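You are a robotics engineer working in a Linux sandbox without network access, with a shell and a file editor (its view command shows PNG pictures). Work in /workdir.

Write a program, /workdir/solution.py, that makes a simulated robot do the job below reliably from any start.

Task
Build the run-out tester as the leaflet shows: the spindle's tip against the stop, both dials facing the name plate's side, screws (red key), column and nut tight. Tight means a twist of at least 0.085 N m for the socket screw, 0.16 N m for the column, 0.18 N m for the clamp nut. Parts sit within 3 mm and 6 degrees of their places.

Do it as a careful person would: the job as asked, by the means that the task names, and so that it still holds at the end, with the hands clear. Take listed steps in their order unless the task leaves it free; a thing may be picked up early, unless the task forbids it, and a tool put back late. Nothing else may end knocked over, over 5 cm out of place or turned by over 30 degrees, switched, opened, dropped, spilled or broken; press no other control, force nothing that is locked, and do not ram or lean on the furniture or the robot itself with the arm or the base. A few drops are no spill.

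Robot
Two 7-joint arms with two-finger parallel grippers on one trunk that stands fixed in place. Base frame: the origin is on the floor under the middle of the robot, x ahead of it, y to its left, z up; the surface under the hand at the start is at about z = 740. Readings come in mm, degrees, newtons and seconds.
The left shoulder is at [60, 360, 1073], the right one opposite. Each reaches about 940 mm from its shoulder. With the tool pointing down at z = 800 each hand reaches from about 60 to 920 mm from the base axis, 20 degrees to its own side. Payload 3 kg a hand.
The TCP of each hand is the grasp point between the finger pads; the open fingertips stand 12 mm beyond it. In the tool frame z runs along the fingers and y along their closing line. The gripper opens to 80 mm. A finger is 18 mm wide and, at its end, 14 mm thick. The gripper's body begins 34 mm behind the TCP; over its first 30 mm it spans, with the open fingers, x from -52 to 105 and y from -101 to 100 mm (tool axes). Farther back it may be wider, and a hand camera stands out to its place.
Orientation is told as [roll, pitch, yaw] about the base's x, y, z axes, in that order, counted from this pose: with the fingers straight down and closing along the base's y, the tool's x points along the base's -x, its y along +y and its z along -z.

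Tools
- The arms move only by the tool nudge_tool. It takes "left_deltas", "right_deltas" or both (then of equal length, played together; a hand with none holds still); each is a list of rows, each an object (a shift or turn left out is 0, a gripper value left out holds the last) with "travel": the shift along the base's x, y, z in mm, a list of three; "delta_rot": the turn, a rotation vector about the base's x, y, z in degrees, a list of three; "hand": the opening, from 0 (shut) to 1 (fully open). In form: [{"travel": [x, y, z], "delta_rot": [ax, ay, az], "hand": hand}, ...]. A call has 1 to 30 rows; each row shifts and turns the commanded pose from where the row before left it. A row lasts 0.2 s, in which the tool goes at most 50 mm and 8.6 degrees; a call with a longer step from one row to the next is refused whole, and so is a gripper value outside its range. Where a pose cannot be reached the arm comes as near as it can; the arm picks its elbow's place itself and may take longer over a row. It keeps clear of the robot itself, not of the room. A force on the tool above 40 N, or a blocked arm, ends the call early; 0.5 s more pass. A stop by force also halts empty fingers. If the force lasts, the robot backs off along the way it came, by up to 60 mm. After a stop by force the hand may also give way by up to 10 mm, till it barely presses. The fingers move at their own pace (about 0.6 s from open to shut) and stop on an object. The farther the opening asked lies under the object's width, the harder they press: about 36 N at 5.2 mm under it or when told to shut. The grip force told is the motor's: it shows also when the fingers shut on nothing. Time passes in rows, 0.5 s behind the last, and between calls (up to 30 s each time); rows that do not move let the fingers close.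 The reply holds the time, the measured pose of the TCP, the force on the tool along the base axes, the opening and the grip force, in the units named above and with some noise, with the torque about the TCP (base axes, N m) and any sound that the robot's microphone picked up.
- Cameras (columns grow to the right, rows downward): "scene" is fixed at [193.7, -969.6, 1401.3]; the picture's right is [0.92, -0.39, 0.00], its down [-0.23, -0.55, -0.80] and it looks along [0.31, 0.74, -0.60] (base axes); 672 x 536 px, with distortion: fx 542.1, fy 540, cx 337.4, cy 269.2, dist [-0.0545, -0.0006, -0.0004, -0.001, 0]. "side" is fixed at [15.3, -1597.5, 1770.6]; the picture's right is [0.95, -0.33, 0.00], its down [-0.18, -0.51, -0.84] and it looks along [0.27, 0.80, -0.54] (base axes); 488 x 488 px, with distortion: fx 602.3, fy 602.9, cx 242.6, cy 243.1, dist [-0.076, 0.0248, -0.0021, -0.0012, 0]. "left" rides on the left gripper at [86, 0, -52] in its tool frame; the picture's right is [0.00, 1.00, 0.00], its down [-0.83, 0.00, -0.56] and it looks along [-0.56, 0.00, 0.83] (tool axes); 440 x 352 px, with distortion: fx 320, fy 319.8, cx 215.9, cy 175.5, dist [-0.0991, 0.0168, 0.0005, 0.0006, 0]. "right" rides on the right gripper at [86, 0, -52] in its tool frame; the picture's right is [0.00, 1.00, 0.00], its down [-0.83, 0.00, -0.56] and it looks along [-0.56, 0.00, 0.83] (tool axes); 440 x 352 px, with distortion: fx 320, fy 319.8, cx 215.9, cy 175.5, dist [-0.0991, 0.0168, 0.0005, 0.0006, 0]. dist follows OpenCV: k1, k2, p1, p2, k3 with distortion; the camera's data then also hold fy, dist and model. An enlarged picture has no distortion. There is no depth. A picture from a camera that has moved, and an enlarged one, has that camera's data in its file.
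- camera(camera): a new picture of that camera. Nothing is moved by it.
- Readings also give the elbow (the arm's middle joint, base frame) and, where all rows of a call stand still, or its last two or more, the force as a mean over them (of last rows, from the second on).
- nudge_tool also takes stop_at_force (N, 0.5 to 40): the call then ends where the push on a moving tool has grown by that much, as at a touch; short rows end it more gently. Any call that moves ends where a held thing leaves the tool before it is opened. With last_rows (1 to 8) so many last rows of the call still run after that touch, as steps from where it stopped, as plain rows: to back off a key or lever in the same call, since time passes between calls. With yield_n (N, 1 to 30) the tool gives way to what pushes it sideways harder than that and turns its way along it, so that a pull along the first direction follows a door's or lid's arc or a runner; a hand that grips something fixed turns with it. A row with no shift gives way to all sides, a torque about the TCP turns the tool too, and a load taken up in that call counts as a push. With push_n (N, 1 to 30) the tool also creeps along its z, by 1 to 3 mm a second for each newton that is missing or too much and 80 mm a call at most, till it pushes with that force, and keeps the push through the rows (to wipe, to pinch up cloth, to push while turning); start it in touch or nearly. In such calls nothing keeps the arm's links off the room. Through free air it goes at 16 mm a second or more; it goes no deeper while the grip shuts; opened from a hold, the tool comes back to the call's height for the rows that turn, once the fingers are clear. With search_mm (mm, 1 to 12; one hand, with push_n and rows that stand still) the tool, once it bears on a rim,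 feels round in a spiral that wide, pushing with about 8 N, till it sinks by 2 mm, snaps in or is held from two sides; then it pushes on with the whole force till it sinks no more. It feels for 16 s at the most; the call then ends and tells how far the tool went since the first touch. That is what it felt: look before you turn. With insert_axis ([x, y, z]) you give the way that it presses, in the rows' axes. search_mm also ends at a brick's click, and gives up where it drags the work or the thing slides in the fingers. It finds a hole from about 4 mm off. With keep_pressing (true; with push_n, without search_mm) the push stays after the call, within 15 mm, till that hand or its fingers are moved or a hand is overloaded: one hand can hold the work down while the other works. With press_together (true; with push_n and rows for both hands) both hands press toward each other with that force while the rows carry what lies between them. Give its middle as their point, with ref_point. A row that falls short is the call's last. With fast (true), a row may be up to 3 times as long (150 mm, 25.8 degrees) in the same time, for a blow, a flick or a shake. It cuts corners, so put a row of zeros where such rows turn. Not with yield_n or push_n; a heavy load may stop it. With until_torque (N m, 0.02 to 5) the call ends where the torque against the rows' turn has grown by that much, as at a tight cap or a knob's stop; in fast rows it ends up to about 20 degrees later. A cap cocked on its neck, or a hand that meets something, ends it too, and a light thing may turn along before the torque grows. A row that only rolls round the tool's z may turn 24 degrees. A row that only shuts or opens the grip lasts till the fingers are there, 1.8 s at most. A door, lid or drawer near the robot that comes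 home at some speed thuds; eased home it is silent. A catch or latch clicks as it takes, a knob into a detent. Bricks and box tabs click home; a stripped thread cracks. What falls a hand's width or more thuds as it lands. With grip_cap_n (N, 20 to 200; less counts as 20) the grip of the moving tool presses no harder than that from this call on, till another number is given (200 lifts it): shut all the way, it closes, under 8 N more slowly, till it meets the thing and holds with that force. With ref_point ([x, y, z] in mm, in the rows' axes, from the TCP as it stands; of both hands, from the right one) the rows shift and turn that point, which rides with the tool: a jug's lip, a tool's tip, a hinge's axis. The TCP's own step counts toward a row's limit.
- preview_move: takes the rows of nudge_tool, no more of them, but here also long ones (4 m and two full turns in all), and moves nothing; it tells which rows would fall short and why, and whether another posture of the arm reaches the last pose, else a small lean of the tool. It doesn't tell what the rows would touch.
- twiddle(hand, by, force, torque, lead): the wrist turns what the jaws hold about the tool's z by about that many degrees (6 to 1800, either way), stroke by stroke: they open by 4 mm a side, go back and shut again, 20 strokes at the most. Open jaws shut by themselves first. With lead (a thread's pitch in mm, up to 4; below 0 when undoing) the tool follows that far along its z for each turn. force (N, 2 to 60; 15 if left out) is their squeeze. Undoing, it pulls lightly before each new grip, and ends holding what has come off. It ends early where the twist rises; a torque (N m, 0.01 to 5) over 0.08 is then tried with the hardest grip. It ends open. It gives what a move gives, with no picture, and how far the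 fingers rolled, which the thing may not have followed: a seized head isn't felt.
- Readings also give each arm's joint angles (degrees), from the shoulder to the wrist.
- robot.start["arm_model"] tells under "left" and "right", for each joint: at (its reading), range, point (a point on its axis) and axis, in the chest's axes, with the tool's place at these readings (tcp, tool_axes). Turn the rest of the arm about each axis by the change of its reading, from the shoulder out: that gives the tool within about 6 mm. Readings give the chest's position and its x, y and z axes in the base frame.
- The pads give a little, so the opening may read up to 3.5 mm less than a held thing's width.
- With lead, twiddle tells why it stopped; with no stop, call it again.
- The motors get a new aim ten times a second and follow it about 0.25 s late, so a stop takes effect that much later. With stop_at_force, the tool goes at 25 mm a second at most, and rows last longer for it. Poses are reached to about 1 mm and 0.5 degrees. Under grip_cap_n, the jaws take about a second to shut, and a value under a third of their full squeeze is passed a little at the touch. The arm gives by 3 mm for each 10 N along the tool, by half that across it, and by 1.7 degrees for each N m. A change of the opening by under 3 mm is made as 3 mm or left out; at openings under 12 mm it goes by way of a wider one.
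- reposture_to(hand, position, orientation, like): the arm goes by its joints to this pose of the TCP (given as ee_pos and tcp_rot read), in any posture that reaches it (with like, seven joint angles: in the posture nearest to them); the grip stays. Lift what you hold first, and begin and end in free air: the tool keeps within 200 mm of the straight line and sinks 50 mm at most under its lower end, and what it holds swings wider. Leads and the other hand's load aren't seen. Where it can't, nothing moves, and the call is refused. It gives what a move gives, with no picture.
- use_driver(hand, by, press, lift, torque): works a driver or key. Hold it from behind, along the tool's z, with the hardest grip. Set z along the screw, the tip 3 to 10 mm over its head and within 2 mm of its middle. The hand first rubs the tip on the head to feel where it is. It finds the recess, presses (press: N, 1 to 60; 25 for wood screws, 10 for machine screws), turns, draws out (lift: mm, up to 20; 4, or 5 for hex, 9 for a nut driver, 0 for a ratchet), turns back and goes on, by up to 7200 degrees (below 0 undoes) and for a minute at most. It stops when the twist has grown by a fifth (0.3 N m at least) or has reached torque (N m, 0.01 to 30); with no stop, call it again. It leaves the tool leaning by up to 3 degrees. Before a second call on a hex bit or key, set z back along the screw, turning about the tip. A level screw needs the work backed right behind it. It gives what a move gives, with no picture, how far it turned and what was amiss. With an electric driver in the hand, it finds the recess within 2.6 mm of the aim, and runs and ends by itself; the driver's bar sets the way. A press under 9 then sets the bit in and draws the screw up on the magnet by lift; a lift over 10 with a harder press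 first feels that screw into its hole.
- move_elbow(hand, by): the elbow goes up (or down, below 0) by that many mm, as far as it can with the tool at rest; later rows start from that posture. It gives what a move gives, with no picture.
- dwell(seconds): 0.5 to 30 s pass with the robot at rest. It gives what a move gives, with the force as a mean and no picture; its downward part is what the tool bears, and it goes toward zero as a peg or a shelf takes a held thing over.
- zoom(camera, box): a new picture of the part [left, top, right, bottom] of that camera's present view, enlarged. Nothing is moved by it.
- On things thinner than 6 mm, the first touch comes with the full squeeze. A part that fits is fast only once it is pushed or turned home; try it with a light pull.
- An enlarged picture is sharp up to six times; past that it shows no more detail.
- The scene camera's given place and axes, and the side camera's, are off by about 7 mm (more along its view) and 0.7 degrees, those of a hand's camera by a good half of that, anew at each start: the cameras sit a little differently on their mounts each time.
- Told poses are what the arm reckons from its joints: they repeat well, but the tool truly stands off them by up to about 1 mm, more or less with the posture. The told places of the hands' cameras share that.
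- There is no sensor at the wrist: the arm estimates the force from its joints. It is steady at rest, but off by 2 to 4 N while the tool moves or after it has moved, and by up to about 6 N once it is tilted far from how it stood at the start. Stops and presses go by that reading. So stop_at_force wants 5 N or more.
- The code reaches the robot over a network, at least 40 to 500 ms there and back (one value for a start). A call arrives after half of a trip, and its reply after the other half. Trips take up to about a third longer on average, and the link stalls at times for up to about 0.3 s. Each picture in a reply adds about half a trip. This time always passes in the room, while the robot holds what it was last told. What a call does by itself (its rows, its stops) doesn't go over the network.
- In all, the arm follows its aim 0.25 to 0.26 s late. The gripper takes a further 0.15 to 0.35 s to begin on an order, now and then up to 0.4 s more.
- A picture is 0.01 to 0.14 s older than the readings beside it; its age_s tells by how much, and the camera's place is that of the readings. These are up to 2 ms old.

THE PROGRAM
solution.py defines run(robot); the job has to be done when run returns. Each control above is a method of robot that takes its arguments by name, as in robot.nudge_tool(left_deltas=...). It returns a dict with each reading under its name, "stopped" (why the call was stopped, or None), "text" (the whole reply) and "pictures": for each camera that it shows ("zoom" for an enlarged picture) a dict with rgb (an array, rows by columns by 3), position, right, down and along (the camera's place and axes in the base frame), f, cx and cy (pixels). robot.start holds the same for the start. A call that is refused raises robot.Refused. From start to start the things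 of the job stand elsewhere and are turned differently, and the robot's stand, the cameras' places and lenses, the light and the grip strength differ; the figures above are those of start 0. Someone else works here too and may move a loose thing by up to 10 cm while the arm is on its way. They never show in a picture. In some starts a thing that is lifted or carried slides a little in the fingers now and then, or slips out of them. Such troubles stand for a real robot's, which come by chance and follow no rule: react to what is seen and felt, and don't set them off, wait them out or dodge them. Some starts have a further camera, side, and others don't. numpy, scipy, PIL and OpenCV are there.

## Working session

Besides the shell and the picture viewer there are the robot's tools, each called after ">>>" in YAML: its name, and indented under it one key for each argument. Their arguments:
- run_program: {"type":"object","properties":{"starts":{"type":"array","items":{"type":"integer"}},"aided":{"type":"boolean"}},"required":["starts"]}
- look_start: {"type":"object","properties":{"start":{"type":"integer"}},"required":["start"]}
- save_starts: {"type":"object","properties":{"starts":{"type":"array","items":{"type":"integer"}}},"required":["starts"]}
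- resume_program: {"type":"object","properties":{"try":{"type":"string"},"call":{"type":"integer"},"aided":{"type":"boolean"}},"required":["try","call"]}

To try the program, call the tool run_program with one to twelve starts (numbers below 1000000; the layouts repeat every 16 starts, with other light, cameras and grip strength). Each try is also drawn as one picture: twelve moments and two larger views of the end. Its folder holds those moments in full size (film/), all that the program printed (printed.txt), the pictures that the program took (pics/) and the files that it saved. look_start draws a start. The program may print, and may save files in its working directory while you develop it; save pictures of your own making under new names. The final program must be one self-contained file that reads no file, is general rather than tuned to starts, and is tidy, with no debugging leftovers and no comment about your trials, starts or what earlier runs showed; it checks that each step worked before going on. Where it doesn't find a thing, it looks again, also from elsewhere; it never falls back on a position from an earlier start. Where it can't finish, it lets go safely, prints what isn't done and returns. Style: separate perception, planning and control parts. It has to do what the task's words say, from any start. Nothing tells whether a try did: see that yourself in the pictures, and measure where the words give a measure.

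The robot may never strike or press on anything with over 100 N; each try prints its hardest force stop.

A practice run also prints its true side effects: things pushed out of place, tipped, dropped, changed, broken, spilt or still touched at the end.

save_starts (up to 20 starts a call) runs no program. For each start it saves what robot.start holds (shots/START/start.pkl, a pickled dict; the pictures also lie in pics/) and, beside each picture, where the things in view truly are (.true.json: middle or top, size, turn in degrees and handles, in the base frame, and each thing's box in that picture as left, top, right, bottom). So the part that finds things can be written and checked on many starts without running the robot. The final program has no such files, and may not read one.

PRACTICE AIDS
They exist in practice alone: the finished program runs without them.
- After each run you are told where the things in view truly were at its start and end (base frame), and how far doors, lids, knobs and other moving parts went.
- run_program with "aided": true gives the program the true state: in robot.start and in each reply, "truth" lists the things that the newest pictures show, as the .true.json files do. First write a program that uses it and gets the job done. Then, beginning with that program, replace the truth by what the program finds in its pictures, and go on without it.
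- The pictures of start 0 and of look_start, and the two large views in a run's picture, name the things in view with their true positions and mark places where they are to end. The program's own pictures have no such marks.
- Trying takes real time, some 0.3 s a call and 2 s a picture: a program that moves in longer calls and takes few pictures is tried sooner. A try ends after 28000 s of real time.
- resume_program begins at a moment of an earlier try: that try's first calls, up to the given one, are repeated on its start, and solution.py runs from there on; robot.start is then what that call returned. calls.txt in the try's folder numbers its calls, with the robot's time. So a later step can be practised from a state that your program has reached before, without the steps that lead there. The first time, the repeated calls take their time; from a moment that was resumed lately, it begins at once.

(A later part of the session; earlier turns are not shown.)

```bash
cd /workdir; cat src/40_search.py
```

```text
# ======================================================================================
# Perception: the search for things whose place is not known
# ======================================================================================

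FOUND = 0.3     # the least rating at which a thing counts as seen


def some(items, most):
    """At most so many of the items, evenly picked."""
    return items[np.linspace(0, len(items) - 1, min(len(items), most)).astype(int)]


def directions(count):
    """Unit vectors spread evenly over the sphere."""
    k = np.arange(count) + 0.5
    z = 1 - 2 * k / count
    return np.column_stack([np.sqrt(1 - z * z) * np.cos(2.39996 * k), np.sqrt(1 - z * z) * np.sin(2.39996 * k), z])


def cell_size(kind):
    return 1.0 if kind.shape.radius < 13 else 1.5 if kind.shape.radius < 35 else 2.0


@lru_cache(maxsize=None)
def usual_looks(kind):
    """The mean length of the edges, and the mean area, that a thing shows."""
    looks = [Looks(kind, kind.shape.centre + 330 * eye, 1.5 * cell_size(kind)) for eye in directions(20)]
    return np.mean([(look.length, look.area) for look in looks], axis=0)


class Looks:
    """How a shape looks from one eye, as points: edges, coloured spots, and a halo of other colours.

    A pattern's score is weights @ values + bias: the more it shows of what is there, the higher."""

    def __init__(self, kind, eye, cell, ceiling=np.inf):
        shape = kind.shape
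        edges, tangents = shape.outline(eye)
        flat = (edges - shape.centre) @ frame(eye - shape.centre, X)[:, :2]
        apart = np.sort(np.unique(np.floor(flat / cell), axis=0, return_index=True)[1])
        edges, tangents = edges[apart], tangents[apart]
        spots, normals, colours, areas = shape.face(eye)
        halo = shape.halo(eye, edges, tangents, cell)
        e, s, h = (some(np.flatnonzero(np.abs(points[:, 2]) < ceiling), most) for points, most in
                   ((edges, 110 if shape.radius > 100 else 70), (spots, 36), (halo, 24)))
        self.points = np.vstack([edges[e], spots[s], halo[h]])
        self.tangents, self.normals = tangents[e], normals[s]
        self.colours = DIRECTIONS + np.concatenate([colours[s], np.full(len(h), kind.colour)])
        self.length, self.area = len(edges) * cell, areas.sum()
        self.weights = np.concatenate([np.full(len(e), 1 / max(len(e), 1)), areas[s] / areas[s].sum(),
                                       np.full(len(h), -1 / max(len(h), 1))]).astype(np.float32)
        self.parts = np.repeat([0, 1, 2], [len(e), len(s), len(h)])

    def scaled(self, kind, power=0.8):
        """The weights and the bias of the score."""
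        length, area = (np.array([self.length, self.area]) / usual_looks(kind)) ** power
        return (self.weights * np.array([length, area, 0.4], np.float32)[self.parts]), -0.3 * length - 0.45 * area

    def cells(self, project):
        """The layer and the place of each point, for a projection onto a patch."""
        at = project(self.points)
        along = project(self.points[:len(self.tangents)] + 0.1 * self.tangents) - at[..., :len(self.tangents), :]
        colours = np.broadcast_to(self.colours, (*at.shape[:-2], len(self.colours)))
        return np.concatenate([direction_layer(along), colours], axis=-1), at


def sliding(layers, reach, stride=1):
    """A function that scores a pattern at the shifts within reach (cells) of the layers' middle."""
    reach = np.broadcast_to(reach, 2)
    windows = np.lib.stride_tricks.sliding_window_view(layers, tuple(2 * reach[::-1] + 1), axis=(1, 2))
    room = np.array(windows.shape[2:0:-1]) - 1
    windows = windows[..., ::stride, ::stride]

    def scores(numbers, cells, weights):
        u, v = np.clip(np.rint(cells).astype(int) + room // 2, 0, room).T
        return (weights @ windows[numbers, v, u].reshape(len(u), -1)).reshape(windows.shape[3:])

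    return scores


def distinct(candidates, kind, most, distance, angle):
    """The best of (score, pose) pairs, without those that are much like a better one."""
    kept = []
    for score, T in sorted(candidates, key=lambda c: -c[0]):
        if len(kept) < most and all(d > distance or a > angle for d, a in (unlike(kind, T, K) for _, K in kept)):
            kept.append((score, T))
    return kept


def unlike(kind, A, B):
    """How far apart two poses of a thing are in mm and degrees, as far as it shows."""
    distance = float(np.linalg.norm(apply(A, kind.shape.centre) - apply(B, kind.shape.centre)))
    return distance, min(angle_between(A[:3, 2], C[:3, 2]) if kind.round else gap(A, C)[1] for C in kind.likenesses(B))


def over(fixture, points):
    """Which points lie over the base or a board."""
    half = (98, 73) if fixture.kind is BASE else (133, 153)
    return (np.abs(apply(inverse(fixture.T), points)[..., :2]) < half).all(axis=-1)


def height_over(fixtures, points):
    """How far some points can sink till one meets the bench, the base or a board."""
    tops = [thing for thing in fixtures if thing.kind in (BASE, VEE_BOARD, GAUGE_BOARD)]
    floor = np.select([over(thing, points) for thing in tops], [levelled(thing)[2, 3] for thing in tops], TABLE_Z)
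    return (points[:, 2] - floor).min()


def at_rest(kind, R):
    """The rotation nearest to R in which a part can lie."""
    down, bottoms = -R[2], kind.shape.bottoms
    if kind.round:
        bottoms = np.column_stack([np.outer(np.hypot(*bottoms.T[:2]), unit(down[:2] + 1e-9)), bottoms[:, 2]])
    return aligning(R @ bottoms[np.argmax(bottoms @ down)], -Z) @ R


def laid(kind, T):
    """A part's pose, turned about its middle till it can lie so."""
    return pose(apply(T, kind.shape.centre), at_rest(kind, T[:3, :3])) @ pose(-kind.shape.centre)


def ground_layers(views, z, res):
    """The views redrawn on a level over the whole bench and blended, with the pose of the middle cell."""
    T = pose((600, 0, z))
    patches = [Patch(view, view.colours(), view.silhouette(view.hands, 14), T, res, (int(750 / res), int(1000 / res)))
               for view in views]
    weights = [patch.valid * np.float32(view.scale(T[:3, 3]) ** 2) for patch, view in zip(patches, views)]
    return (sum(p.layers * w for p, w in zip(patches, weights)) + 0.25e-6) / (sum(weights) + 1e-6), T


def find_mount(views):
    """Gives a camera the offset at which the marks on its hand's fingers best fit some of its wide views."""
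    steps = np.arange(-10.5, 10.6, 0.7)
    offsets = np.array(list(itertools.product(steps, steps, 1.8 * steps)))
    votes = np.zeros(len(offsets))
    for view in views:
        hand, half = view.hands[0], np.array([230, 120])
        patch = Patch(view, view.colours(), np.zeros(view.size[::-1]), hand.T @ pose(9 * X, frame(X, Y)), 0.35, half)
        marks, tangents = hand.shape.outline(apply(inverse(hand.T), view.eye))
        marks, tangents = apply(hand.T, marks), tangents @ hand.T[:3, :3].T
        layers = direction_layer(patch.cells(marks + 0.1 * tangents) - patch.cells(marks))
        shifts = offsets @ view.T[:3, :3].T
        for mark, layer in zip(marks, layers):
            u, v = np.clip(np.rint(patch.cells(mark - shifts)).astype(int) + half, 0, 2 * half).T
            votes += patch.layers[layer, v, u]
    views[0].camera.mount = views[0].camera.mount @ pose(offsets[np.argmax(votes)])
    for view in views:
        view.place()


def find_fixture(kind, views, z, yaws, taken=()):
    """A large thing that stands flat at height z, away from those taken; or None."""
    res, reach = 4.0, np.array([110, 170])
    layers, middle = ground_layers(views, z, res)
    looks = Looks(kind, 2000 * Z, 12.0, ceiling=50 if kind is LEAFLET else 15)
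    x, y = np.meshgrid(*(middle[i, 3] + res * np.arange(-n, n + 1) for i, n in enumerate(reach)))
    free = np.all([np.hypot(x - other.T[0, 3], y - other.T[1, 3]) > 150 for other in taken], axis=0)
    slide, rough = sliding(layers, reach), []
    for yaw in yaws:
        R = turn(Z, yaw)
        scores = free * slide(*looks.cells(lambda p: (p @ R.T)[:, :2] / res), looks.weights)
        k = np.unravel_index(scores.argmax(), scores.shape)
        rough.append((scores[k], pose((x[k], y[k], z), R)))
    things = [Thing(kind, T, score) for score, T in distinct(rough, kind, 3, 25, 20) if score > 0.5]
    for thing in things:
        fit([thing], views, (14, 9, 6), taken, [lying_flat(thing.T)], stride=2)
        thing.score += np.mean([m.residuals(thing.T)[1].mean() for m in (Matches(view, thing, 5, taken) for view in views)
                                if m.count >= 20] or [0])
    return max(things, key=lambda thing: thing.score, default=None)


def find_cloth(views, beyond):
    """The blue rag that may lie on the bench beyond some x, as a low heap; or None."""
    outlines = []
    for view in views:
        blue = cv2.morphologyEx((view.colours()[..., BLUE] > 0.3).astype(np.uint8), cv2.MORPH_CLOSE, np.ones((7, 7), np.uint8))
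        for contour in cv2.findContours(blue, cv2.RETR_EXTERNAL, cv2.CHAIN_APPROX_SIMPLE)[0]:
            outline = view.on_level(contour[:, 0], TABLE_Z + 25)[:, :2]
            if outline[:, 0].mean() > beyond and cv2.contourArea(outline.astype(np.float32)) > 8000:
                outlines.append(outline)
    if not outlines:
        return None
    centre = np.vstack(outlines).mean(0)
    spread = np.vstack(outlines) - centre
    heap = [np.column_stack([share * spread, np.full(len(spread), z)]) for share, z in ((1.05, 0), (0.5, 85))]
    return Thing(Kind("rag", Shape(8, SOFT).solid(np.vstack(heap)), SOFT), pose((*centre, TABLE_Z)))


def identify(things, kinds, views):
    """Settles which of some oblong things is of which kind, and which way round each lies."""
    def best_way(thing, kind):
        ways = [Thing(kind, thing.T @ spin(Z, yaw)) for yaw in (0, 180)]
        return max(((edge_score(way, views)[0], way) for way in ways), key=lambda rated: rated[0])

    options = [[best_way(thing, kind) for thing, kind in zip(order, kinds)] for order in itertools.permutations(things)]
    return [way for _, way in max(options, key=lambda option: sum(score for score, _ in option))]


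@lru_cache(maxsize=None)
def patterns(kind):
    """The kind's patterns in a patch from all sides: (rotation in the patch's axes, bias, layers, cells, weights)."""
    res, radius = cell_size(kind), kind.shape.radius
    if kind.round:
        tilts = np.radians(np.arange(0, 181, 10))
        eyes = np.column_stack([np.sin(tilts), 0 * tilts, np.cos(tilts)])
    else:
        eyes = directions(170)
    rolls = np.array([turn(Z, a) for a in np.linspace(0, 360, int(np.clip(2.2 * radius / res, 24, 60)), endpoint=False)])
    found = []
    for eye in eyes:
        looks = Looks(kind, kind.shape.centre + 330 * eye, 1.5 * res)
        weights, bias = looks.scaled(kind)
        rotations = rolls @ frame(eye, Z).T

        def project(points):
            q = (points - kind.shape.centre) @ rotations.transpose(0, 2, 1)
            return q[..., :2] * 330 / (330 - q[..., 2:]) / res

        layers, cells = looks.cells(project)
        found += [(R, bias, *pattern, weights) for R, *pattern in zip(rotations, layers.astype(np.int8), cells.astype(np.float16))]
    return found


class Evidence:
    """Some views, and what in them is not explained by the things that are already known."""

    def __init__(self, views, fixtures, known):
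        self.views, self.things = views, list(fixtures)
        boards = [thing for thing in fixtures if thing.kind.colour == WOOD]
        self.colours = [view.colours(boards) for view in views]
        self.covered = [view.silhouette(view.hands, 3) for view in views]
        for view, colours in zip(views, self.colours):
            self.discount(view, colours, fixtures, known)
        for thing in known:
            self.explain(thing)

    @staticmethod
    def discount(view, colours, fixtures, known):
        """Takes out what only looks like a part: the grey fixtures, the base's dark sides, and holes."""
        grey = [thing for thing in fixtures if thing.kind.colour == GREY]
        vees = view.silhouette([thing for thing in known if thing.kind is VEE], -2)
        colours[view.silhouette(grey, 1) & ~vees, LIGHT] = 0.3
        dark, top = view.silhouette(grey, 2).astype(np.uint8), np.zeros(view.size[::-1], np.uint8)
        for thing in fixtures:
            pixels = lambda points: np.rint(view.project(apply(thing.T, points))).astype(np.int32)
            if thing.kind is BASE:
                cv2.fillConvexPoly(top, pixels(rectangle((-97, 97), (-72, 72), 0)), 1)
                dark[top > 0] = 0
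            for centre, radius in thing.shape.holes:
                cv2.circle(dark, pixels(centre).tolist(), int(min(radius * view.scale(apply(thing.T, centre)) + 2, 99)), 1, -1)
        colours[dark > 0, DARK] *= 0.3
        bare = (top > 0) & ~view.silhouette(known + view.hands, 2)
        if bare.sum() > 1500:
            colours[bare, LIGHT] = 0.2 + 0.7 * view.stands_out(bare) * np.clip(1 - colours[bare, GREEN:WOOD].sum(axis=1), 0, 1)

    def explain(self, thing):
        """Takes a thing's pixels out of the search; steel still counts in front of a vee block."""
        self.things.append(thing)
        fading = [1.0 if colour >= WOOD or (thing.kind, colour) == (VEE, LIGHT) else 0.2 for colour in COLOURS]
        for view, colours in zip(self.views, self.colours):
            colours[view.silhouette([thing], 1)] *= fading

    def heed(self, changes):
        """Lets only what has changed in each view count as a part, and that a little even if its colour is off."""
        for colours, change in zip(self.colours, changes):
            colours[..., :WOOD] = change[..., None] * (0.25 + colours[..., :WOOD])

    def places(self, kind, allowed, most):
        """Where blobs of the kind's colour and size lie, the plainest first."""
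        size = np.sqrt(usual_looks(kind)[1])
        found = []
        for view, colours, covered in zip(self.views, self.colours, self.covered):
            sigma = float(np.clip(0.3 * size * view.scale(view.on_level([view.c], BOARD_Z)[0]), 1.5, 40))
            image = colours[..., kind.colour] * ~covered
            blobs = cv2.GaussianBlur(image, (0, 0), sigma) - cv2.GaussianBlur(image, (0, 0), 3 * sigma)
            v, u = np.nonzero((blobs == cv2.dilate(blobs, np.ones((int(2 * sigma) | 1,) * 2, np.uint8))) & (blobs > 0.05))
            if len(u):
                points = view.on_level(np.column_stack([u, v]), BOARD_Z + 8)
                keep = allowed(points)
                found += zip(blobs[v, u][keep], points[keep])
        merged = []
        for strength, point in sorted(found, key=lambda f: -f[0]):
            near = [m for m in merged if np.linalg.norm(m[1] / m[0] - point) < 0.45 * kind.shape.radius + 6]
            if near:
                near[0][:] = near[0][0] + strength, near[0][1] + strength * point
            else:
                merged.append([strength, strength * point])
        return [total / strength for strength, total in sorted(merged, key=lambda m: -m[0])[:most]]

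    def patch(self, number, point, res, half):
        """A view's patch that faces its camera; what stands in front of the point's level is blanked out."""
        view = self.views[number]
        patch = Patch(view, self.colours[number], self.covered[number], pose(point, frame(view.eye - point, X)), res, half)
        sight = patch.points.reshape(-1, 3) - view.eye
        level = view.eye + sight * ((point[2] + 4 - view.eye[2]) / np.minimum(sight[:, 2:], -1e-3))
        patch.blank(~view.sees(level, self.things).reshape(patch.valid.shape))
        return patch

    def guesses(self, kind, point):
        """Rough rated poses of a thing near a point: its patterns are slid over each view, and the views vote."""
        res, shape = cell_size(kind), kind.shape
        reach = 2 * int((0.5 * shape.radius + 14) / res / 2)
        patches = [self.patch(i, point, res, int(shape.radius / res) + reach + 4)
                   for i, view in enumerate(self.views) if view.inside(view.project(point), 3)]
        patches = sorted(patches, key=lambda patch: -patch.valid.mean())[:3]
        if not patches:
            return []
        rotations = np.array([R for R, *_ in patterns(kind)])
        tried = patches[0].T[:3, :3] @ rotations
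        signature = lambda R: R[:, :, 2] if kind.round else R.reshape(-1, 9)
        steps = np.arange(-reach, reach + 1, 1.5) * res
        centres = point + np.array(list(itertools.product(steps, steps, steps[::2] * 1.3)))
        centres = centres[(centres[:, 2] > TABLE_Z) & (np.linalg.norm(centres - point, axis=1) < 1.1 * reach * res)]
        votes = []
        for patch in patches:
            slide = sliding(patch.layers, reach, 2)
            scores = np.array([slide(*pattern).ravel() + np.float32(bias) for _, bias, *pattern in patterns(kind)])
            nearest = cKDTree(signature(patch.T[:3, :3] @ rotations)).query(signature(tried))[1]
            u, v = np.clip(np.rint((patch.cells(centres) + reach) / 2).astype(int), 0, reach).T
            votes.append((scores[nearest], v * (reach + 1) + u))

        def placed(k):
            lowest = ((shape.corners - shape.centre) @ tried[k, 2]).min() + centres[:, 2]
            total = sum(scores[k, cell] for scores, cell in votes) / len(votes)
            total -= 0.02 * np.maximum(TABLE_Z - 2 - lowest, 0) + 0.004 * np.maximum(lowest - BOARD_Z - 2, 0)
            return total.max(), pose(centres[total.argmax()], tried[k]) @ pose(-shape.centre)

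        hopeful = np.argsort(-sum(scores.max(axis=1) for scores, _ in votes))[:1200]
        return distinct(sorted(map(placed, hopeful), key=lambda rated: -rated[0])[:60], kind, 7, 4, 17)

    def rate(self, thing, expected=False):
        """How well a thing at its pose explains the views (1 is very well); and how many views' worth show it.

        A pose that shows more of the thing rates higher, unless the thing is expected to be just there."""
        total = shares = 0.0
        for view, colours in zip(self.views, self.colours):
            matches = Matches(view, thing, 1.0, self.things)
            if matches.count < 4:
                continue
            looks = Looks(thing.kind, apply(inverse(thing.T), view.eye), 1.5 * cell_size(thing.kind))
            weights, bias = looks.scaled(thing.kind, 0.0 if expected else 0.8)
            points = apply(thing.T, looks.points[looks.parts > 0])
            seen = view.sees(points, self.things)
            u, v = np.rint(view.project(points[seen])).astype(int).T
            paint = np.where(looks.parts[looks.parts > 0] == 1, 0.7, 0.1)
            paint[seen] = colours[v, u, looks.colours[seen] - DIRECTIONS]
            upright = np.flatnonzero(np.abs(looks.normals @ thing.T[2, :3]) < 0.1)
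            mirrors = upright[looks.colours[upright] == DIRECTIONS + LIGHT]       # they show the bench's colours
            paint[mirrors] = np.maximum(paint[mirrors], 0.55 * (abs(thing.T[2, 2]) > 0.95))
            edges = np.full(len(looks.tangents), 1.6 * matches.residuals(thing.T)[1].mean())
            total += matches.share * (weights @ np.concatenate([edges, paint]) + bias)
            shares += matches.share
        sunk = max([TABLE_Z - apply(thing.T, thing.shape.corners)[:, 2].min()] +
                   [overlap(thing, other) for other in self.things if other.kind.shape.radius > 100 and not stowed(thing, other)])
        afloat = 0 if expected else min([apply(thing.T, thing.shape.corners)[:, 2].min() - TABLE_Z] +
                                        [-overlap(thing, other) for other in self.things])
        return total / (shares + 1e-9) - 0.08 * max(sunk - 2, 0) - 0.04 * np.clip(afloat - 5, 0, 15), shares

    def settle(self, kind, T, expected=False, doubts=((5, 5, 5), (15, 15, 15))):
        """The rating and the pose of a thing that is fitted from T on."""
        thing = Thing(kind, T)
        fit([thing], self.views, (4, 3, 2, 1.2), self.things, [Prior(T, *doubts)], stride=2)
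        score, share = self.rate(thing, expected)
        return score * min(1.0, share / 0.8), thing.T

    def settle_lying(self, kind, T):
        """The same for a thing that is taken to rest on what is under it; it is then found from farther off."""
        thing = Thing(kind, laid(kind, T))
        thing.T = shifted(thing.T, -height_over(self.things, apply(thing.T, kind.shape.corners)) * Z)
        fit([thing], self.views, (8, 5, 3), self.things, [Prior(thing.T, (8, 8, 0.3), (0.4, 0.4, 15))], stride=2)
        return self.settle(kind, thing.T, doubts=((3, 3, 1.5), (3, 3, 8)))

    def polish(self, kind, score, T):
        """Tries turned and shifted copies of a fitted pose, for as long as one of them fits better."""
        middle = pose(KEY_HANDLE * Z if kind is KEY else kind.shape.centre)
        turns = [spin(axis, a) for axis in ((X, Y) if kind.round else (X, Y, Z)) for a in (-25, 25, 180)]
        turns += [spin(Z, a) for a in (-55, 55, -90, 90, -130, 130) if kind is DIAL]
        turns += [spin(X, a) for a in range(15, 360, 15) if kind is KEY]
        turns += [pose(length * Z) for length in (-28, -14, -7, 7, 14, 28) if kind in (ROD, SPINDLE)]
        while True:
            best = max((self.settle(kind, T @ middle @ S @ inverse(middle)) for S in turns), key=lambda rated: rated[0])
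            if best[0] < score + 0.02:
                return score, kind.likenesses(T)[0]
            score, T = best

    def search(self, kind, allowed, hints=(), most=4):
        """Rated poses of things of a kind, the best first. Hints are poses that are likely."""
        rated = [(score + 0.7, T) for score, T in (self.settle(kind, T, True, PLAY_IN_HOLDER) for T in hints) if score > FOUND]
        if len(rated) < kind.count:
            rough = [guess for point in self.places(kind, allowed, most) for guess in self.guesses(kind, point)]
            fitted = [settle(kind, T) for _, T in distinct(rough, kind, 3 * most + 2, 3, 12)
                      for settle in (self.settle, self.settle_lying)]
            apart = distinct(fitted, kind, kind.count + 1, 0.5 * kind.shape.radius, 180)
            rated += [self.polish(kind, *entry) for entry in apart if entry[0] > FOUND - 0.15]
        return rated

    def find(self, things, allowed, hints=lambda kind: (), most=3):
        """Gives poses to as many of the things as it can, to the surest first."""
        for colour in dict.fromkeys(thing.kind.colour for thing in things):
            for attempt in range(2):
                missing = [thing for thing in things if thing.kind.colour == colour and thing.T is None]
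                pool = [(score, kind, T) for kind in dict.fromkeys(thing.kind for thing in missing)
                        for score, T in self.search(kind, allowed, hints(kind), most + kind.count) if score > FOUND]
                if not self.accept(missing, pool):
                    break

    def accept(self, missing, pool):
        """Hands out rated poses, which must not run into each other; tells whether any was taken."""
        taken = False
        while pool:
            score, kind, T = max(pool, key=lambda entry: entry[0] + 0.2 * np.log(entry[1].shape.radius))
            thing = next(thing for thing in missing if thing.kind is kind and thing.T is None)
            thing.T, thing.score, taken = T, score, True
            self.explain(thing)
            wanted = {thing.kind for thing in missing if thing.T is None}
            pool = [(self.rate(Thing(k, P))[0] if overlap(Thing(k, P), thing) > -10 else s, k, P) for s, k, P in pool
                    if k in wanted and overlap(Thing(k, P), thing) < 3]
            pool = [entry for entry in pool if entry[0] > FOUND]
        return taken


def overlap(thing, other):
    """How deep a thing lies in another."""
    if np.linalg.norm(thing.centre - other.centre) > thing.shape.radius + other.shape.radius:
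        return -np.inf
    return -thing.distance_to(other)


def stowed(thing, fixture):
    """Whether a thing stands upright over a fixture, so that it may be in a hole or on a peg."""
    return thing.T[2, 2] > 0.98 and thing.kind not in (VEE, ARM, SPINDLE) and thing.centre[2] > fixture.T[2, 3] + 3
```

```bash
cd /workdir; cat src/20_models.py src/55_world.py
```

```text
# ======================================================================================
# Models: the kit, its surroundings and the hand. A part's z axis points up once it is built in
# ======================================================================================

DARK, LIGHT, GREEN, GOLD, BLUE, RED, WOOD, BENCH, GREY = COLOURS = range(9)
SOFT = -1       # stands for the colour of cloth, which may be brushed

TABLE_Z, BOARD_Z, BASE_Z = 740.0, 750.0, 762.0
POCKET_XS, POCKET_DEPTH, VEE_Y, SCREW_Y = (-50.0, 38.0), 5.0, -22.0, -51.0
SPINDLE_Z = 27.66
COLUMN_XY, ROD_XY, STOP_XY = (-6.0, 48.0), (-6.0, 14.0), (-72.5, VEE_Y)
KEY_BLOCK_HEIGHT, KEY_HANDLE, SCREW_LENGTH = 50.0, 104.5, 22.0
ARM_FLANK = (-36.0, -70.0, 3.0)     # the spot on the gauge arm that leads when the nut drags it round


def base_shape():
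    shape = Shape(3, GREY).box((-100, 100), (-75, 75), (-14, 0)).box((-104, 104), (-79, 79), (-22, -14))
    shape.spacing = 1.5
    for x in POCKET_XS:
        shape.loop(rectangle((x - 7.3, x + 7.3), (-60.3, -6.7), 0))
    for xy, radius in ((COLUMN_XY, 4.9), (ROD_XY, 4.1), (STOP_XY, 4.1)):
        shape.hole((*xy, 0), radius)
    return shape


def vee_board_shape():
    shape = Shape(4, WOOD).box((-135, 135), (-155, 155), (-10, 0))
    shape.box((-110, 110), (11, 39), (0, 20.5)).box((60, 110), (-104, -76), (0, KEY_BLOCK_HEIGHT))
    for x, ys in itertools.product((-50, 34), ((94, 104.5), (115.5, 126))):
        shape.box((x - 4, x + 4), ys, (0, 25))
    shape.spacing = 2
    return shape.hole((-85, 25, 20.5), 3.3).hole((-35, 25, 20.5), 3.3).hole((85, -90, KEY_BLOCK_HEIGHT), 3.3)


def gauge_board_shape():
    shape = Shape(4, WOOD).box((-135, 135), (-155, 155), (-10, 0))
    shape.box((-110, 110), (96.5, 124.5), (0, 46)).box((50, 110), (2, 38), (0, 16.5))
    for x in (-86.5, -20):
        shape.box((x - 4, x + 4), (-135, -50.5), (0, 10))
    shape.spacing = 2
    for x, y, radius, height in ((0, 20, 8, 12), (-70, 20, 3.5, 5), (80.5, -90.5, 3.5, 5)):
        shape.turned((radius, 0, height, 0, 0), centre=(x, y, 0))
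    for centre, radius in (((-70, 110.5, 46), 4.5), ((0, 110.5, 46), 4.5), ((80, 20, 16.5), 5.4)):
        shape.hole(centre, radius)
    return shape


def leaflet_shape():
    sheet = rectangle((-210, 210), (0, 297), 0) @ turn(X, 63).T
    return Shape(8, GREY).loop(sheet).solid(np.vstack([sheet, rectangle((-210, 210), (0, 135), 0)]))


def vee_shape():
    profile = [(15, 0), (15, 34), (7, 34), (0, 27), (-7, 34), (-15, 34), (-15, 9.4), (-38, 9.4), (-38, 0)]
    shape = Shape(1.2, GREEN).prism([(-7, y, z) for y, z in profile], X * 14, [(0, 1, 2, 3), (0, 3, 4, 5, 6), (0, 6, 7, 8)])
    return shape.circle(np.array([0, -29, 9.4]), 3.3).circle(np.array([0, -29, 0]), 3.3)


def arm_shape():
    outline = [(-16, 16), (16, 16), (16, -60), (36, -60), (36, -80), (-36, -80), (-36, -60), (-16, -60)]
    shape = Shape(2, BLUE).prism([(x, y, 0) for x, y in outline], Z * 12, [(0, 1, 2, 7), (3, 4, 5, 6)])
    for (x, y, radius), z in itertools.product(((0, 0, 9.3), (0, -34, 4.3), (-23, -70, 4.2), (23, -70, 4.2)), (0, 12)):
        shape.circle(np.array([x, y, z]), radius)
    return shape


def dial_shape():
    shape = Shape(1.5, LIGHT).turned((20, -9, 6.6, 0.7, 0), (18.8, 8.5, 9.2, 0, 0), axis=-Y)
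    shape.turned((7, -26, -19, 0.4, 0), (4, -48, -26, 0.8, 0), (1.6, -68, -48, 1, 0))
    return shape.paint(DARK).turned((21, 6.6, 9, 0, 0.4), axis=-Y).turned((3.25, 19.5, 28, 0, 0.5))


def key_shape():
    tip = np.array([2.89 * turn(Z, angle) @ Y for angle in range(0, 360, 60)])
    shape = Shape(2, RED).rounded_box((-33, 33), (-7.5, 7.5), (97, 112), 4)
    shape.paint(DARK).solid(np.vstack([tip, tip + 97 * Z])).sides(0 * Z, 97 * Z, 2.85)
    shape.spacing = 0.4
    return shape.loop(tip)


def ring_shape(colour, bore, *sections):
    shape = Shape(1.2, colour).turned(*sections)
    return shape.circle(Z * sections[0][1], bore).circle(Z * sections[-1][2], bore)


@dataclass(eq=False)
class Kind:
    """A sort of thing. round: alike all round its z axis; flip: an axis about which half a turn changes nothing."""
    name: str
    shape: Shape
    colour: int
    count: int = 1
    round: bool = False
    flip: np.ndarray = None

    def likenesses(self, T):
        """The poses that look just like T, the most upright first; turns of a round thing are left out."""
        if self.flip is None:
            return [T]
        flipped = T @ pose(self.shape.centre) @ spin(self.flip, 180) @ pose(-self.shape.centre)
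        return [T, flipped] if T[2, 2] >= flipped[2, 2] - 1e-9 else [flipped, T]


@dataclass(eq=False)
class Thing:
    """Something in the room. T is its pose, or None while its place is not known."""
    kind: Kind
    T: np.ndarray = None
    score: float = 0.0

    @property
    def shape(self):
        return self.kind.shape

    @property
    def centre(self):
        return apply(self.T, self.shape.centre)

    def distance_to(self, other):
        points = np.vstack([self.shape.skin[::3], self.shape.cores])
        return float(other.shape.distance(apply(inverse(other.T) @ self.T, points)).min())


BASE = Kind("base", base_shape(), GREY)
VEE_BOARD = Kind("vee board", vee_board_shape(), WOOD)
GAUGE_BOARD = Kind("gauge board", gauge_board_shape(), WOOD)
LEAFLET = Kind("leaflet", leaflet_shape(), GREY)
VEE = Kind("vee block", vee_shape(), GREEN, count=2)
SCREW = Kind("socket screw", Shape(0.7, DARK).turned((2.85, 0, 16, 0.8, 0), (4.95, 16, 22, 0.3, 0.5)),
             DARK, count=2, round=True)
KEY = Kind("key", key_shape(), RED)
ROD = Kind("guide rod", Shape(1.5, LIGHT).turned((4, 0, 100, 1, 1)), LIGHT, round=True, flip=X)
STOP = Kind("end stop", Shape(1.2, GOLD).turned((4, 0, 14, 1, 0), (6, 14, 52, 0, 0.8)), GOLD, round=True)
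SPINDLE = Kind("spindle", Shape(1.5, LIGHT).turned((4, 0, 114, 1, 0), (5.9, 114, 140, 0.5, 1)), LIGHT, round=True)
COLUMN = Kind("column", Shape(1.5, LIGHT).turned((4.8, -12.5, 0, 1, 0), (14.3, 0, 12, 0.7, 0.7), (9, 12, 73, 0, 1),
                                                 (3.8, 73, 94, 0, 1)), LIGHT, round=True)
SLEEVE = Kind("sleeve", ring_shape(DARK, 9.4, (14, 0, 50, 0.6, 0.6)), DARK, round=True, flip=X)
ARM = Kind("gauge arm", arm_shape(), BLUE, flip=Y)
WASHER = Kind("washer", ring_shape(GOLD, 4.4, (14, 0, 8, 0.6, 0.6)), GOLD, round=True, flip=X)
NUT = Kind("clamp nut", ring_shape(DARK, 4.1, (10, 0, 5, 0.5, 0), (16.2, 5, 20, 0.7, 0.7)), DARK, round=True)
DIAL = Kind("dial", dial_shape(), LIGHT, count=2)
PARTS = (ARM, KEY, VEE, STOP, WASHER, DIAL, COLUMN, SPINDLE, ROD, SLEEVE, NUT, SCREW)
HOME = {kind: VEE_BOARD if kind in (VEE, SCREW, KEY, ROD, STOP, SPINDLE) else GAUGE_BOARD for kind in PARTS}

# Where the boards hold a part when it is stowed.
HOLDERS = {
    KEY: [(VEE_BOARD, pose((85, -90, 0)))],
    ROD: [(VEE_BOARD, pose((85, 25, 0)))],
    STOP: [(VEE_BOARD, pose((25, 25, 6)))],
    SPINDLE: [(VEE_BOARD, pose((-70, 110, 20), frame(X, Y)))],
    SCREW: [(VEE_BOARD, pose((x, 25, 4.5))) for x in (-85, -35)],
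    ARM: [(GAUGE_BOARD, pose((-20, -92.5, 10), turn(Z, -90)))],
    COLUMN: [(GAUGE_BOARD, pose((80, 20, 16.5)))],
    DIAL: [(GAUGE_BOARD, pose((x, 110.5, 72), turn(Z, yaw))) for x in (-70, 0) for yaw in (0, 180)],
}
PLAY_IN_HOLDER = ((1.5, 1.5, 0.5), (0.5, 0.5, 4))       # along and about the base's axes

FULL_OPENING = 80.0
CAMERA_IN_TOOL = pose((86, 0, -52), frame((-0.5623, 0, 0.8269), Y))

# Edges on the side of a fingertip that faces the camera, as (mm from the pad's face, z) at both ends.
FINGER_MARKS = (((9.2, -5), (9.2, 7)), ((14.3, -5), (14.3, 7)), ((1, 8.95), (8, 8.95)), ((10, 9.15), (13, 9.15)),
                ((1, -6.2), (6.5, -6.2)))


def hand_shape(opening):
    """The gripper, its camera and the last link, in the tool's frame. Its edges are marks on the fingertips."""
    return hand_kind(round(opening)).shape


@lru_cache(maxsize=None)
def hand_kind(opening):
    shape = Shape(3, DARK)
    for sign in (-1, 1):
        def slab(half_x, inner, outer, z):
            return rectangle((-half_x, half_x), (sign * (opening / 2 + inner), sign * (opening / 2 + outer)), z)
        shape.solid(np.vstack([slab(6.5, 0, 13, 12), slab(9, 0, 14.5, 9.5), slab(9, 0, 14.5, -6)]))
        shape.solid(np.vstack([slab(9, 6, 14.5, -6), slab(10.5, 16, 26, -23)]))
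        shape.solid(np.vstack([slab(10.5, 11, 26, -23), slab(10.5, 11, 26, -34)]))
    shape.box((-21, 21), (-102, 102), (-100, -34)).box((-52, -21), (-15, 15), (-100, -40))
    shape.solid(np.array([(x, y, z) for y in (-14, 14) for x, z in ((90, -46), (112, -68), (96, -83), (73, -62))]))
    shape.solid(np.array([(x, y, z) for y in (-7, 7) for x, z in ((21, -89), (21, -104), (80, -66), (85, -78))]))
    shape.turned((46, -215, -100, 0, 0)).box((-15, 15), (-104, -60), (-122, -100))
    shape.solid(np.vstack([rectangle((0, 100), (-32, 32), z) for z in (-148, -110)]) @ turn(Z, 135).T)
    shape.spacing = 0.8
    for sign, ends in itertools.product((-1, 1), FINGER_MARKS):
        shape.line(*((9, sign * (opening / 2 + y), z) for y, z in ends))
    return Kind("hand", shape, DARK)
# ======================================================================================
# Planning: what is on the bench, and the room that it leaves
# ======================================================================================

class Setback(Exception):
    """A step has to be begun again."""


class Slip(Setback):
    """A hand has lost its part."""


class Failure(Setback):
    """Something did not work; there may be another way."""


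class Refusal(Failure):
    """The robot would not make a move."""


class World:
    """The things on the bench, as far as they are known."""

    def __init__(self):
        self.base = Thing(BASE)
        self.boards, self.scenery = [], []
        self.parts = [Thing(kind) for kind in PARTS for _ in range(kind.count)]
        self.built = []

    @property
    def fixtures(self):
        return [self.base] + self.boards + self.scenery

    def known(self, *but):
        return [part for part in self.parts if part.T is not None and part not in but]

    def things(self, *but):
        return [thing for thing in self.fixtures + self.parts if thing.T is not None and thing not in but]

    def loose(self, kind=None):
        return [part for part in self.parts if part not in self.built and kind in (None, part.kind)]

    def holders(self, kind):
        return [board.T @ T for board in self.boards for holder, T in HOLDERS.get(kind, ()) if board.kind is holder]

    def in_holder(self, part):
        return any((np.array(unlike(part.kind, part.T, T)) < (4.5, 4)).all() for T in self.holders(part.kind))

    def unseen(self):
        """Stand-ins, in their holders, for the parts whose place is not known."""
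        return [Thing(part.kind, T) for part in self.parts if part.T is None for T in self.holders(part.kind)]

    def move(self, fixture, T):
        """Gives a fixture a new pose; what is built on the base, or lies on a board, goes with it."""
        riders = self.built if fixture is self.base else \
            [part for part in self.known(*self.built) if over(fixture, part.centre) and part.centre[2] < BOARD_Z + 58]
        for part in riders:
            part.T = T @ inverse(fixture.T) @ part.T
        fixture.T = T

    @property
    def front(self):
        """The x at which the boards begin, a little way in from the bench's edge."""
        return min(apply(board.T, board.shape.corners)[:, 0].min() for board in self.boards)

    def near_edge(self, point):
        return point[0] < self.front + 70

    def on_bench(self, points):
        """Which points lie near the boards or the base, and not before the bench's edge."""
        near = [thing.shape.distance(apply(inverse(thing.T), points)) < 170 for thing in self.boards + [self.base]]
        return np.any(near, axis=0) & (points[:, 0] > self.front - 60)

    def in_reach(self, points):
        """Which points lie where a part may have rolled to, and a hand can get."""
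        return (points[:, 0] > self.front - 60) & (np.hypot(points[:, 0] - 60, np.abs(points[:, 1]) - 360) < 820)

    def set_down(self, part):
        """Corrects the lean and the height of a part that all but rests on a board or the bench."""
        level = laid(part.kind, part.T)
        if gap(level, part.T)[1] < max(3.5, 120 / part.shape.radius):
            part.T = level
        height = self.height(apply(part.T, part.shape.corners))
        if -3 < height < 1.2:
            part.T = shifted(part.T, -height * Z)

    def height(self, points):
        return height_over(self.fixtures, points)


class Room:
    """The free room among some things, and beside the links of an arm."""

    def __init__(self, things, links=np.zeros((0, 3))):
        self.links = links
        self.items = [(thing.shape, inverse(thing.T), apply(thing.T, thing.shape.skin)) for thing in things]
        self.lows = np.array([skin.min(0) for *_, skin in self.items]).reshape(-1, 3)
        self.highs = np.array([skin.max(0) for *_, skin in self.items]).reshape(-1, 3)

    def near(self, low, high):
        return [self.items[i] for i in np.flatnonzero(((self.lows < high) & (self.highs > low)).all(axis=1))]

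    def around(self, shape, T, most=15.0):
        """How far a shape at a pose is from everything, up to most; below 0 it collides."""
        corners, back = apply(T, shape.corners), inverse(T)
        low, high = corners.min(0) - most, corners.max(0) + most
        least = min(most, corners[:, 2].min() - TABLE_Z)
        if len(self.links):
            least = min(least, shape.distance(apply(back, self.links)).min() - LINK_RADIUS)
        for other, other_back, skin in self.near(low, high):
            if least < -2:
                break
            skin = skin[((skin > low) & (skin < high)).all(axis=1)]
            least = min(least, other.distance(apply(other_back, corners)).min(),
                        shape.distance(apply(back, skin)).min() if len(skin) else most)
        return least

    def around_links(self, links, most=15.0):
        """The same for the links of an arm, which also have to keep off the trunk."""
        reach = LINK_RADIUS + most
        gaps = [reach, links[:, 2].min() - TABLE_Z, np.hypot(*links.T[:2]).min() - TRUNK_RADIUS]
        for other, back, skin in self.near(links.min(0) - reach, links.max(0) + reach):
            close = links[other.distance(apply(back, links)) < reach]
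            if len(close):
                gaps.append(np.linalg.norm(skin[::4, None] - close, axis=2).min() if other.radius < 200 else
                            other.distance(apply(back, close)).min())
        if len(self.links):
            gaps.append(np.linalg.norm(links[:, None] - self.links, axis=2).min() - LINK_RADIUS)
        return min(gaps) - LINK_RADIUS

    def hides(self, point, eye):
        low, high = np.minimum(point, eye), np.maximum(point, eye)
        return any(shape.hides(apply(back, [point]), apply(back, eye), 1.0)[0] for shape, back, _ in self.near(low, high))

    def posture(self, chain, T):
        """The easiest posture that reaches a pose with its links clear, or None."""
        return next((q for q in chain.postures(T) if self.around_links(chain.links(q)) > 12), None)


def lying_on(part, others):
    """Those of the others that lifting the part would lift or tip."""
    def hit(other):
        room = Room([other])
        now = room.around(part.shape, shifted(part.T, 3 * Z))
        return min(room.around(part.shape, shifted(part.T, rise * Z)) for rise in (7, 12, 20, 35)) < min(now, -1.0) \
            or now < -2.5

    return [other for other in others if other.centre[2] > part.centre[2] - 8 and hit(other)]


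def resting_places(world, part, level, lift, count=20):
    """Poses of a part, turned as level, so far over spots on a board or between the two that have free room round them."""
    body = (part.shape.skin - part.shape.centre) @ level.T
    plan_view = thinned(body * (1, 1, 0), 5)
    things = world.things(part) + world.unseen()
    skins = np.vstack([apply(thing.T, thing.shape.skin) for thing in things])
    right, left = sorted(board.centre[1] for board in world.boards)
    on_boards = [apply(board.T, (x, y, 0)) for board in world.boards for x in range(-105, 106, 15) for y in range(-120, 121, 15)]
    between = [(x, y, TABLE_Z) for x in range(400, 680, 15) for y in np.arange(right, left, 15)]
    rated = []
    for spots in (np.array(on_boards), np.array(between)):
        empty = [thing.shape.distance(apply(inverse(thing.T), spots + 5 * Z)) > 3 for thing in things]
        spots = spots[np.all(empty, axis=0) & (spots[:, 0] > max(400, world.front + 70))]
        if len(spots):
            clutter = cKDTree(skins[skins[:, 2] > spots[0, 2] - 3, :2])
            away = np.linalg.norm(spots - part.centre, axis=1)
            for yaw in (0, 45, -45, 90, -90):
                outline = plan_view @ turn(Z, yaw).T
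                free = clutter.query((spots[:, None] + outline)[..., :2], distance_upper_bound=45)[0].min(axis=1).clip(0, 45)
                rated += [(away[i] / 25 - free[i], spots[i], yaw) for i in np.flatnonzero((free > 8) & (away > 40))]
    chosen = []
    for _, spot, yaw in sorted(rated, key=lambda entry: entry[0]):
        if len(chosen) < count and all(np.linalg.norm(spot - other) > 40 or yaw != turned for other, turned in chosen):
            chosen.append((spot, yaw))
    return [pose(spot + (lift - body[:, 2].min()) * Z, turn(Z, yaw) @ level) @ pose(-part.shape.centre) for spot, yaw in chosen]
```

```bash
cd /workdir; python dev/rv.py 044_start133:776:796:raw; grep -n "" runs/044_start133/calls.txt | sed -n 776,797p | cut -c1-150
```

```text
776:776 1331.7 s zoom
777:777 1334.4 s reposture_to
778:778 1334.7 s camera
779:779 1335.1 s zoom
780:780 1337.1 s reposture_to
781:781 1337.3 s zoom
782:782 1340.6 s reposture_to
783:783 1340.9 s zoom
784:784 1345.1 s reposture_to
785:785 1345.4 s camera
786:786 1351.3 s reposture_to
787:787 1351.6 s camera
788:788 1356.2 s reposture_to
789:789 1356.4 s camera
790:790 1361.0 s reposture_to
791:791 1361.3 s camera
792:792 1361.7 s zoom
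793:793 1363.5 s reposture_to
794:794 1363.7 s zoom
795:795 1366.5 s reposture_to
796:796 1366.7 s zoom
797:797 1371.3 s reposture_to
```

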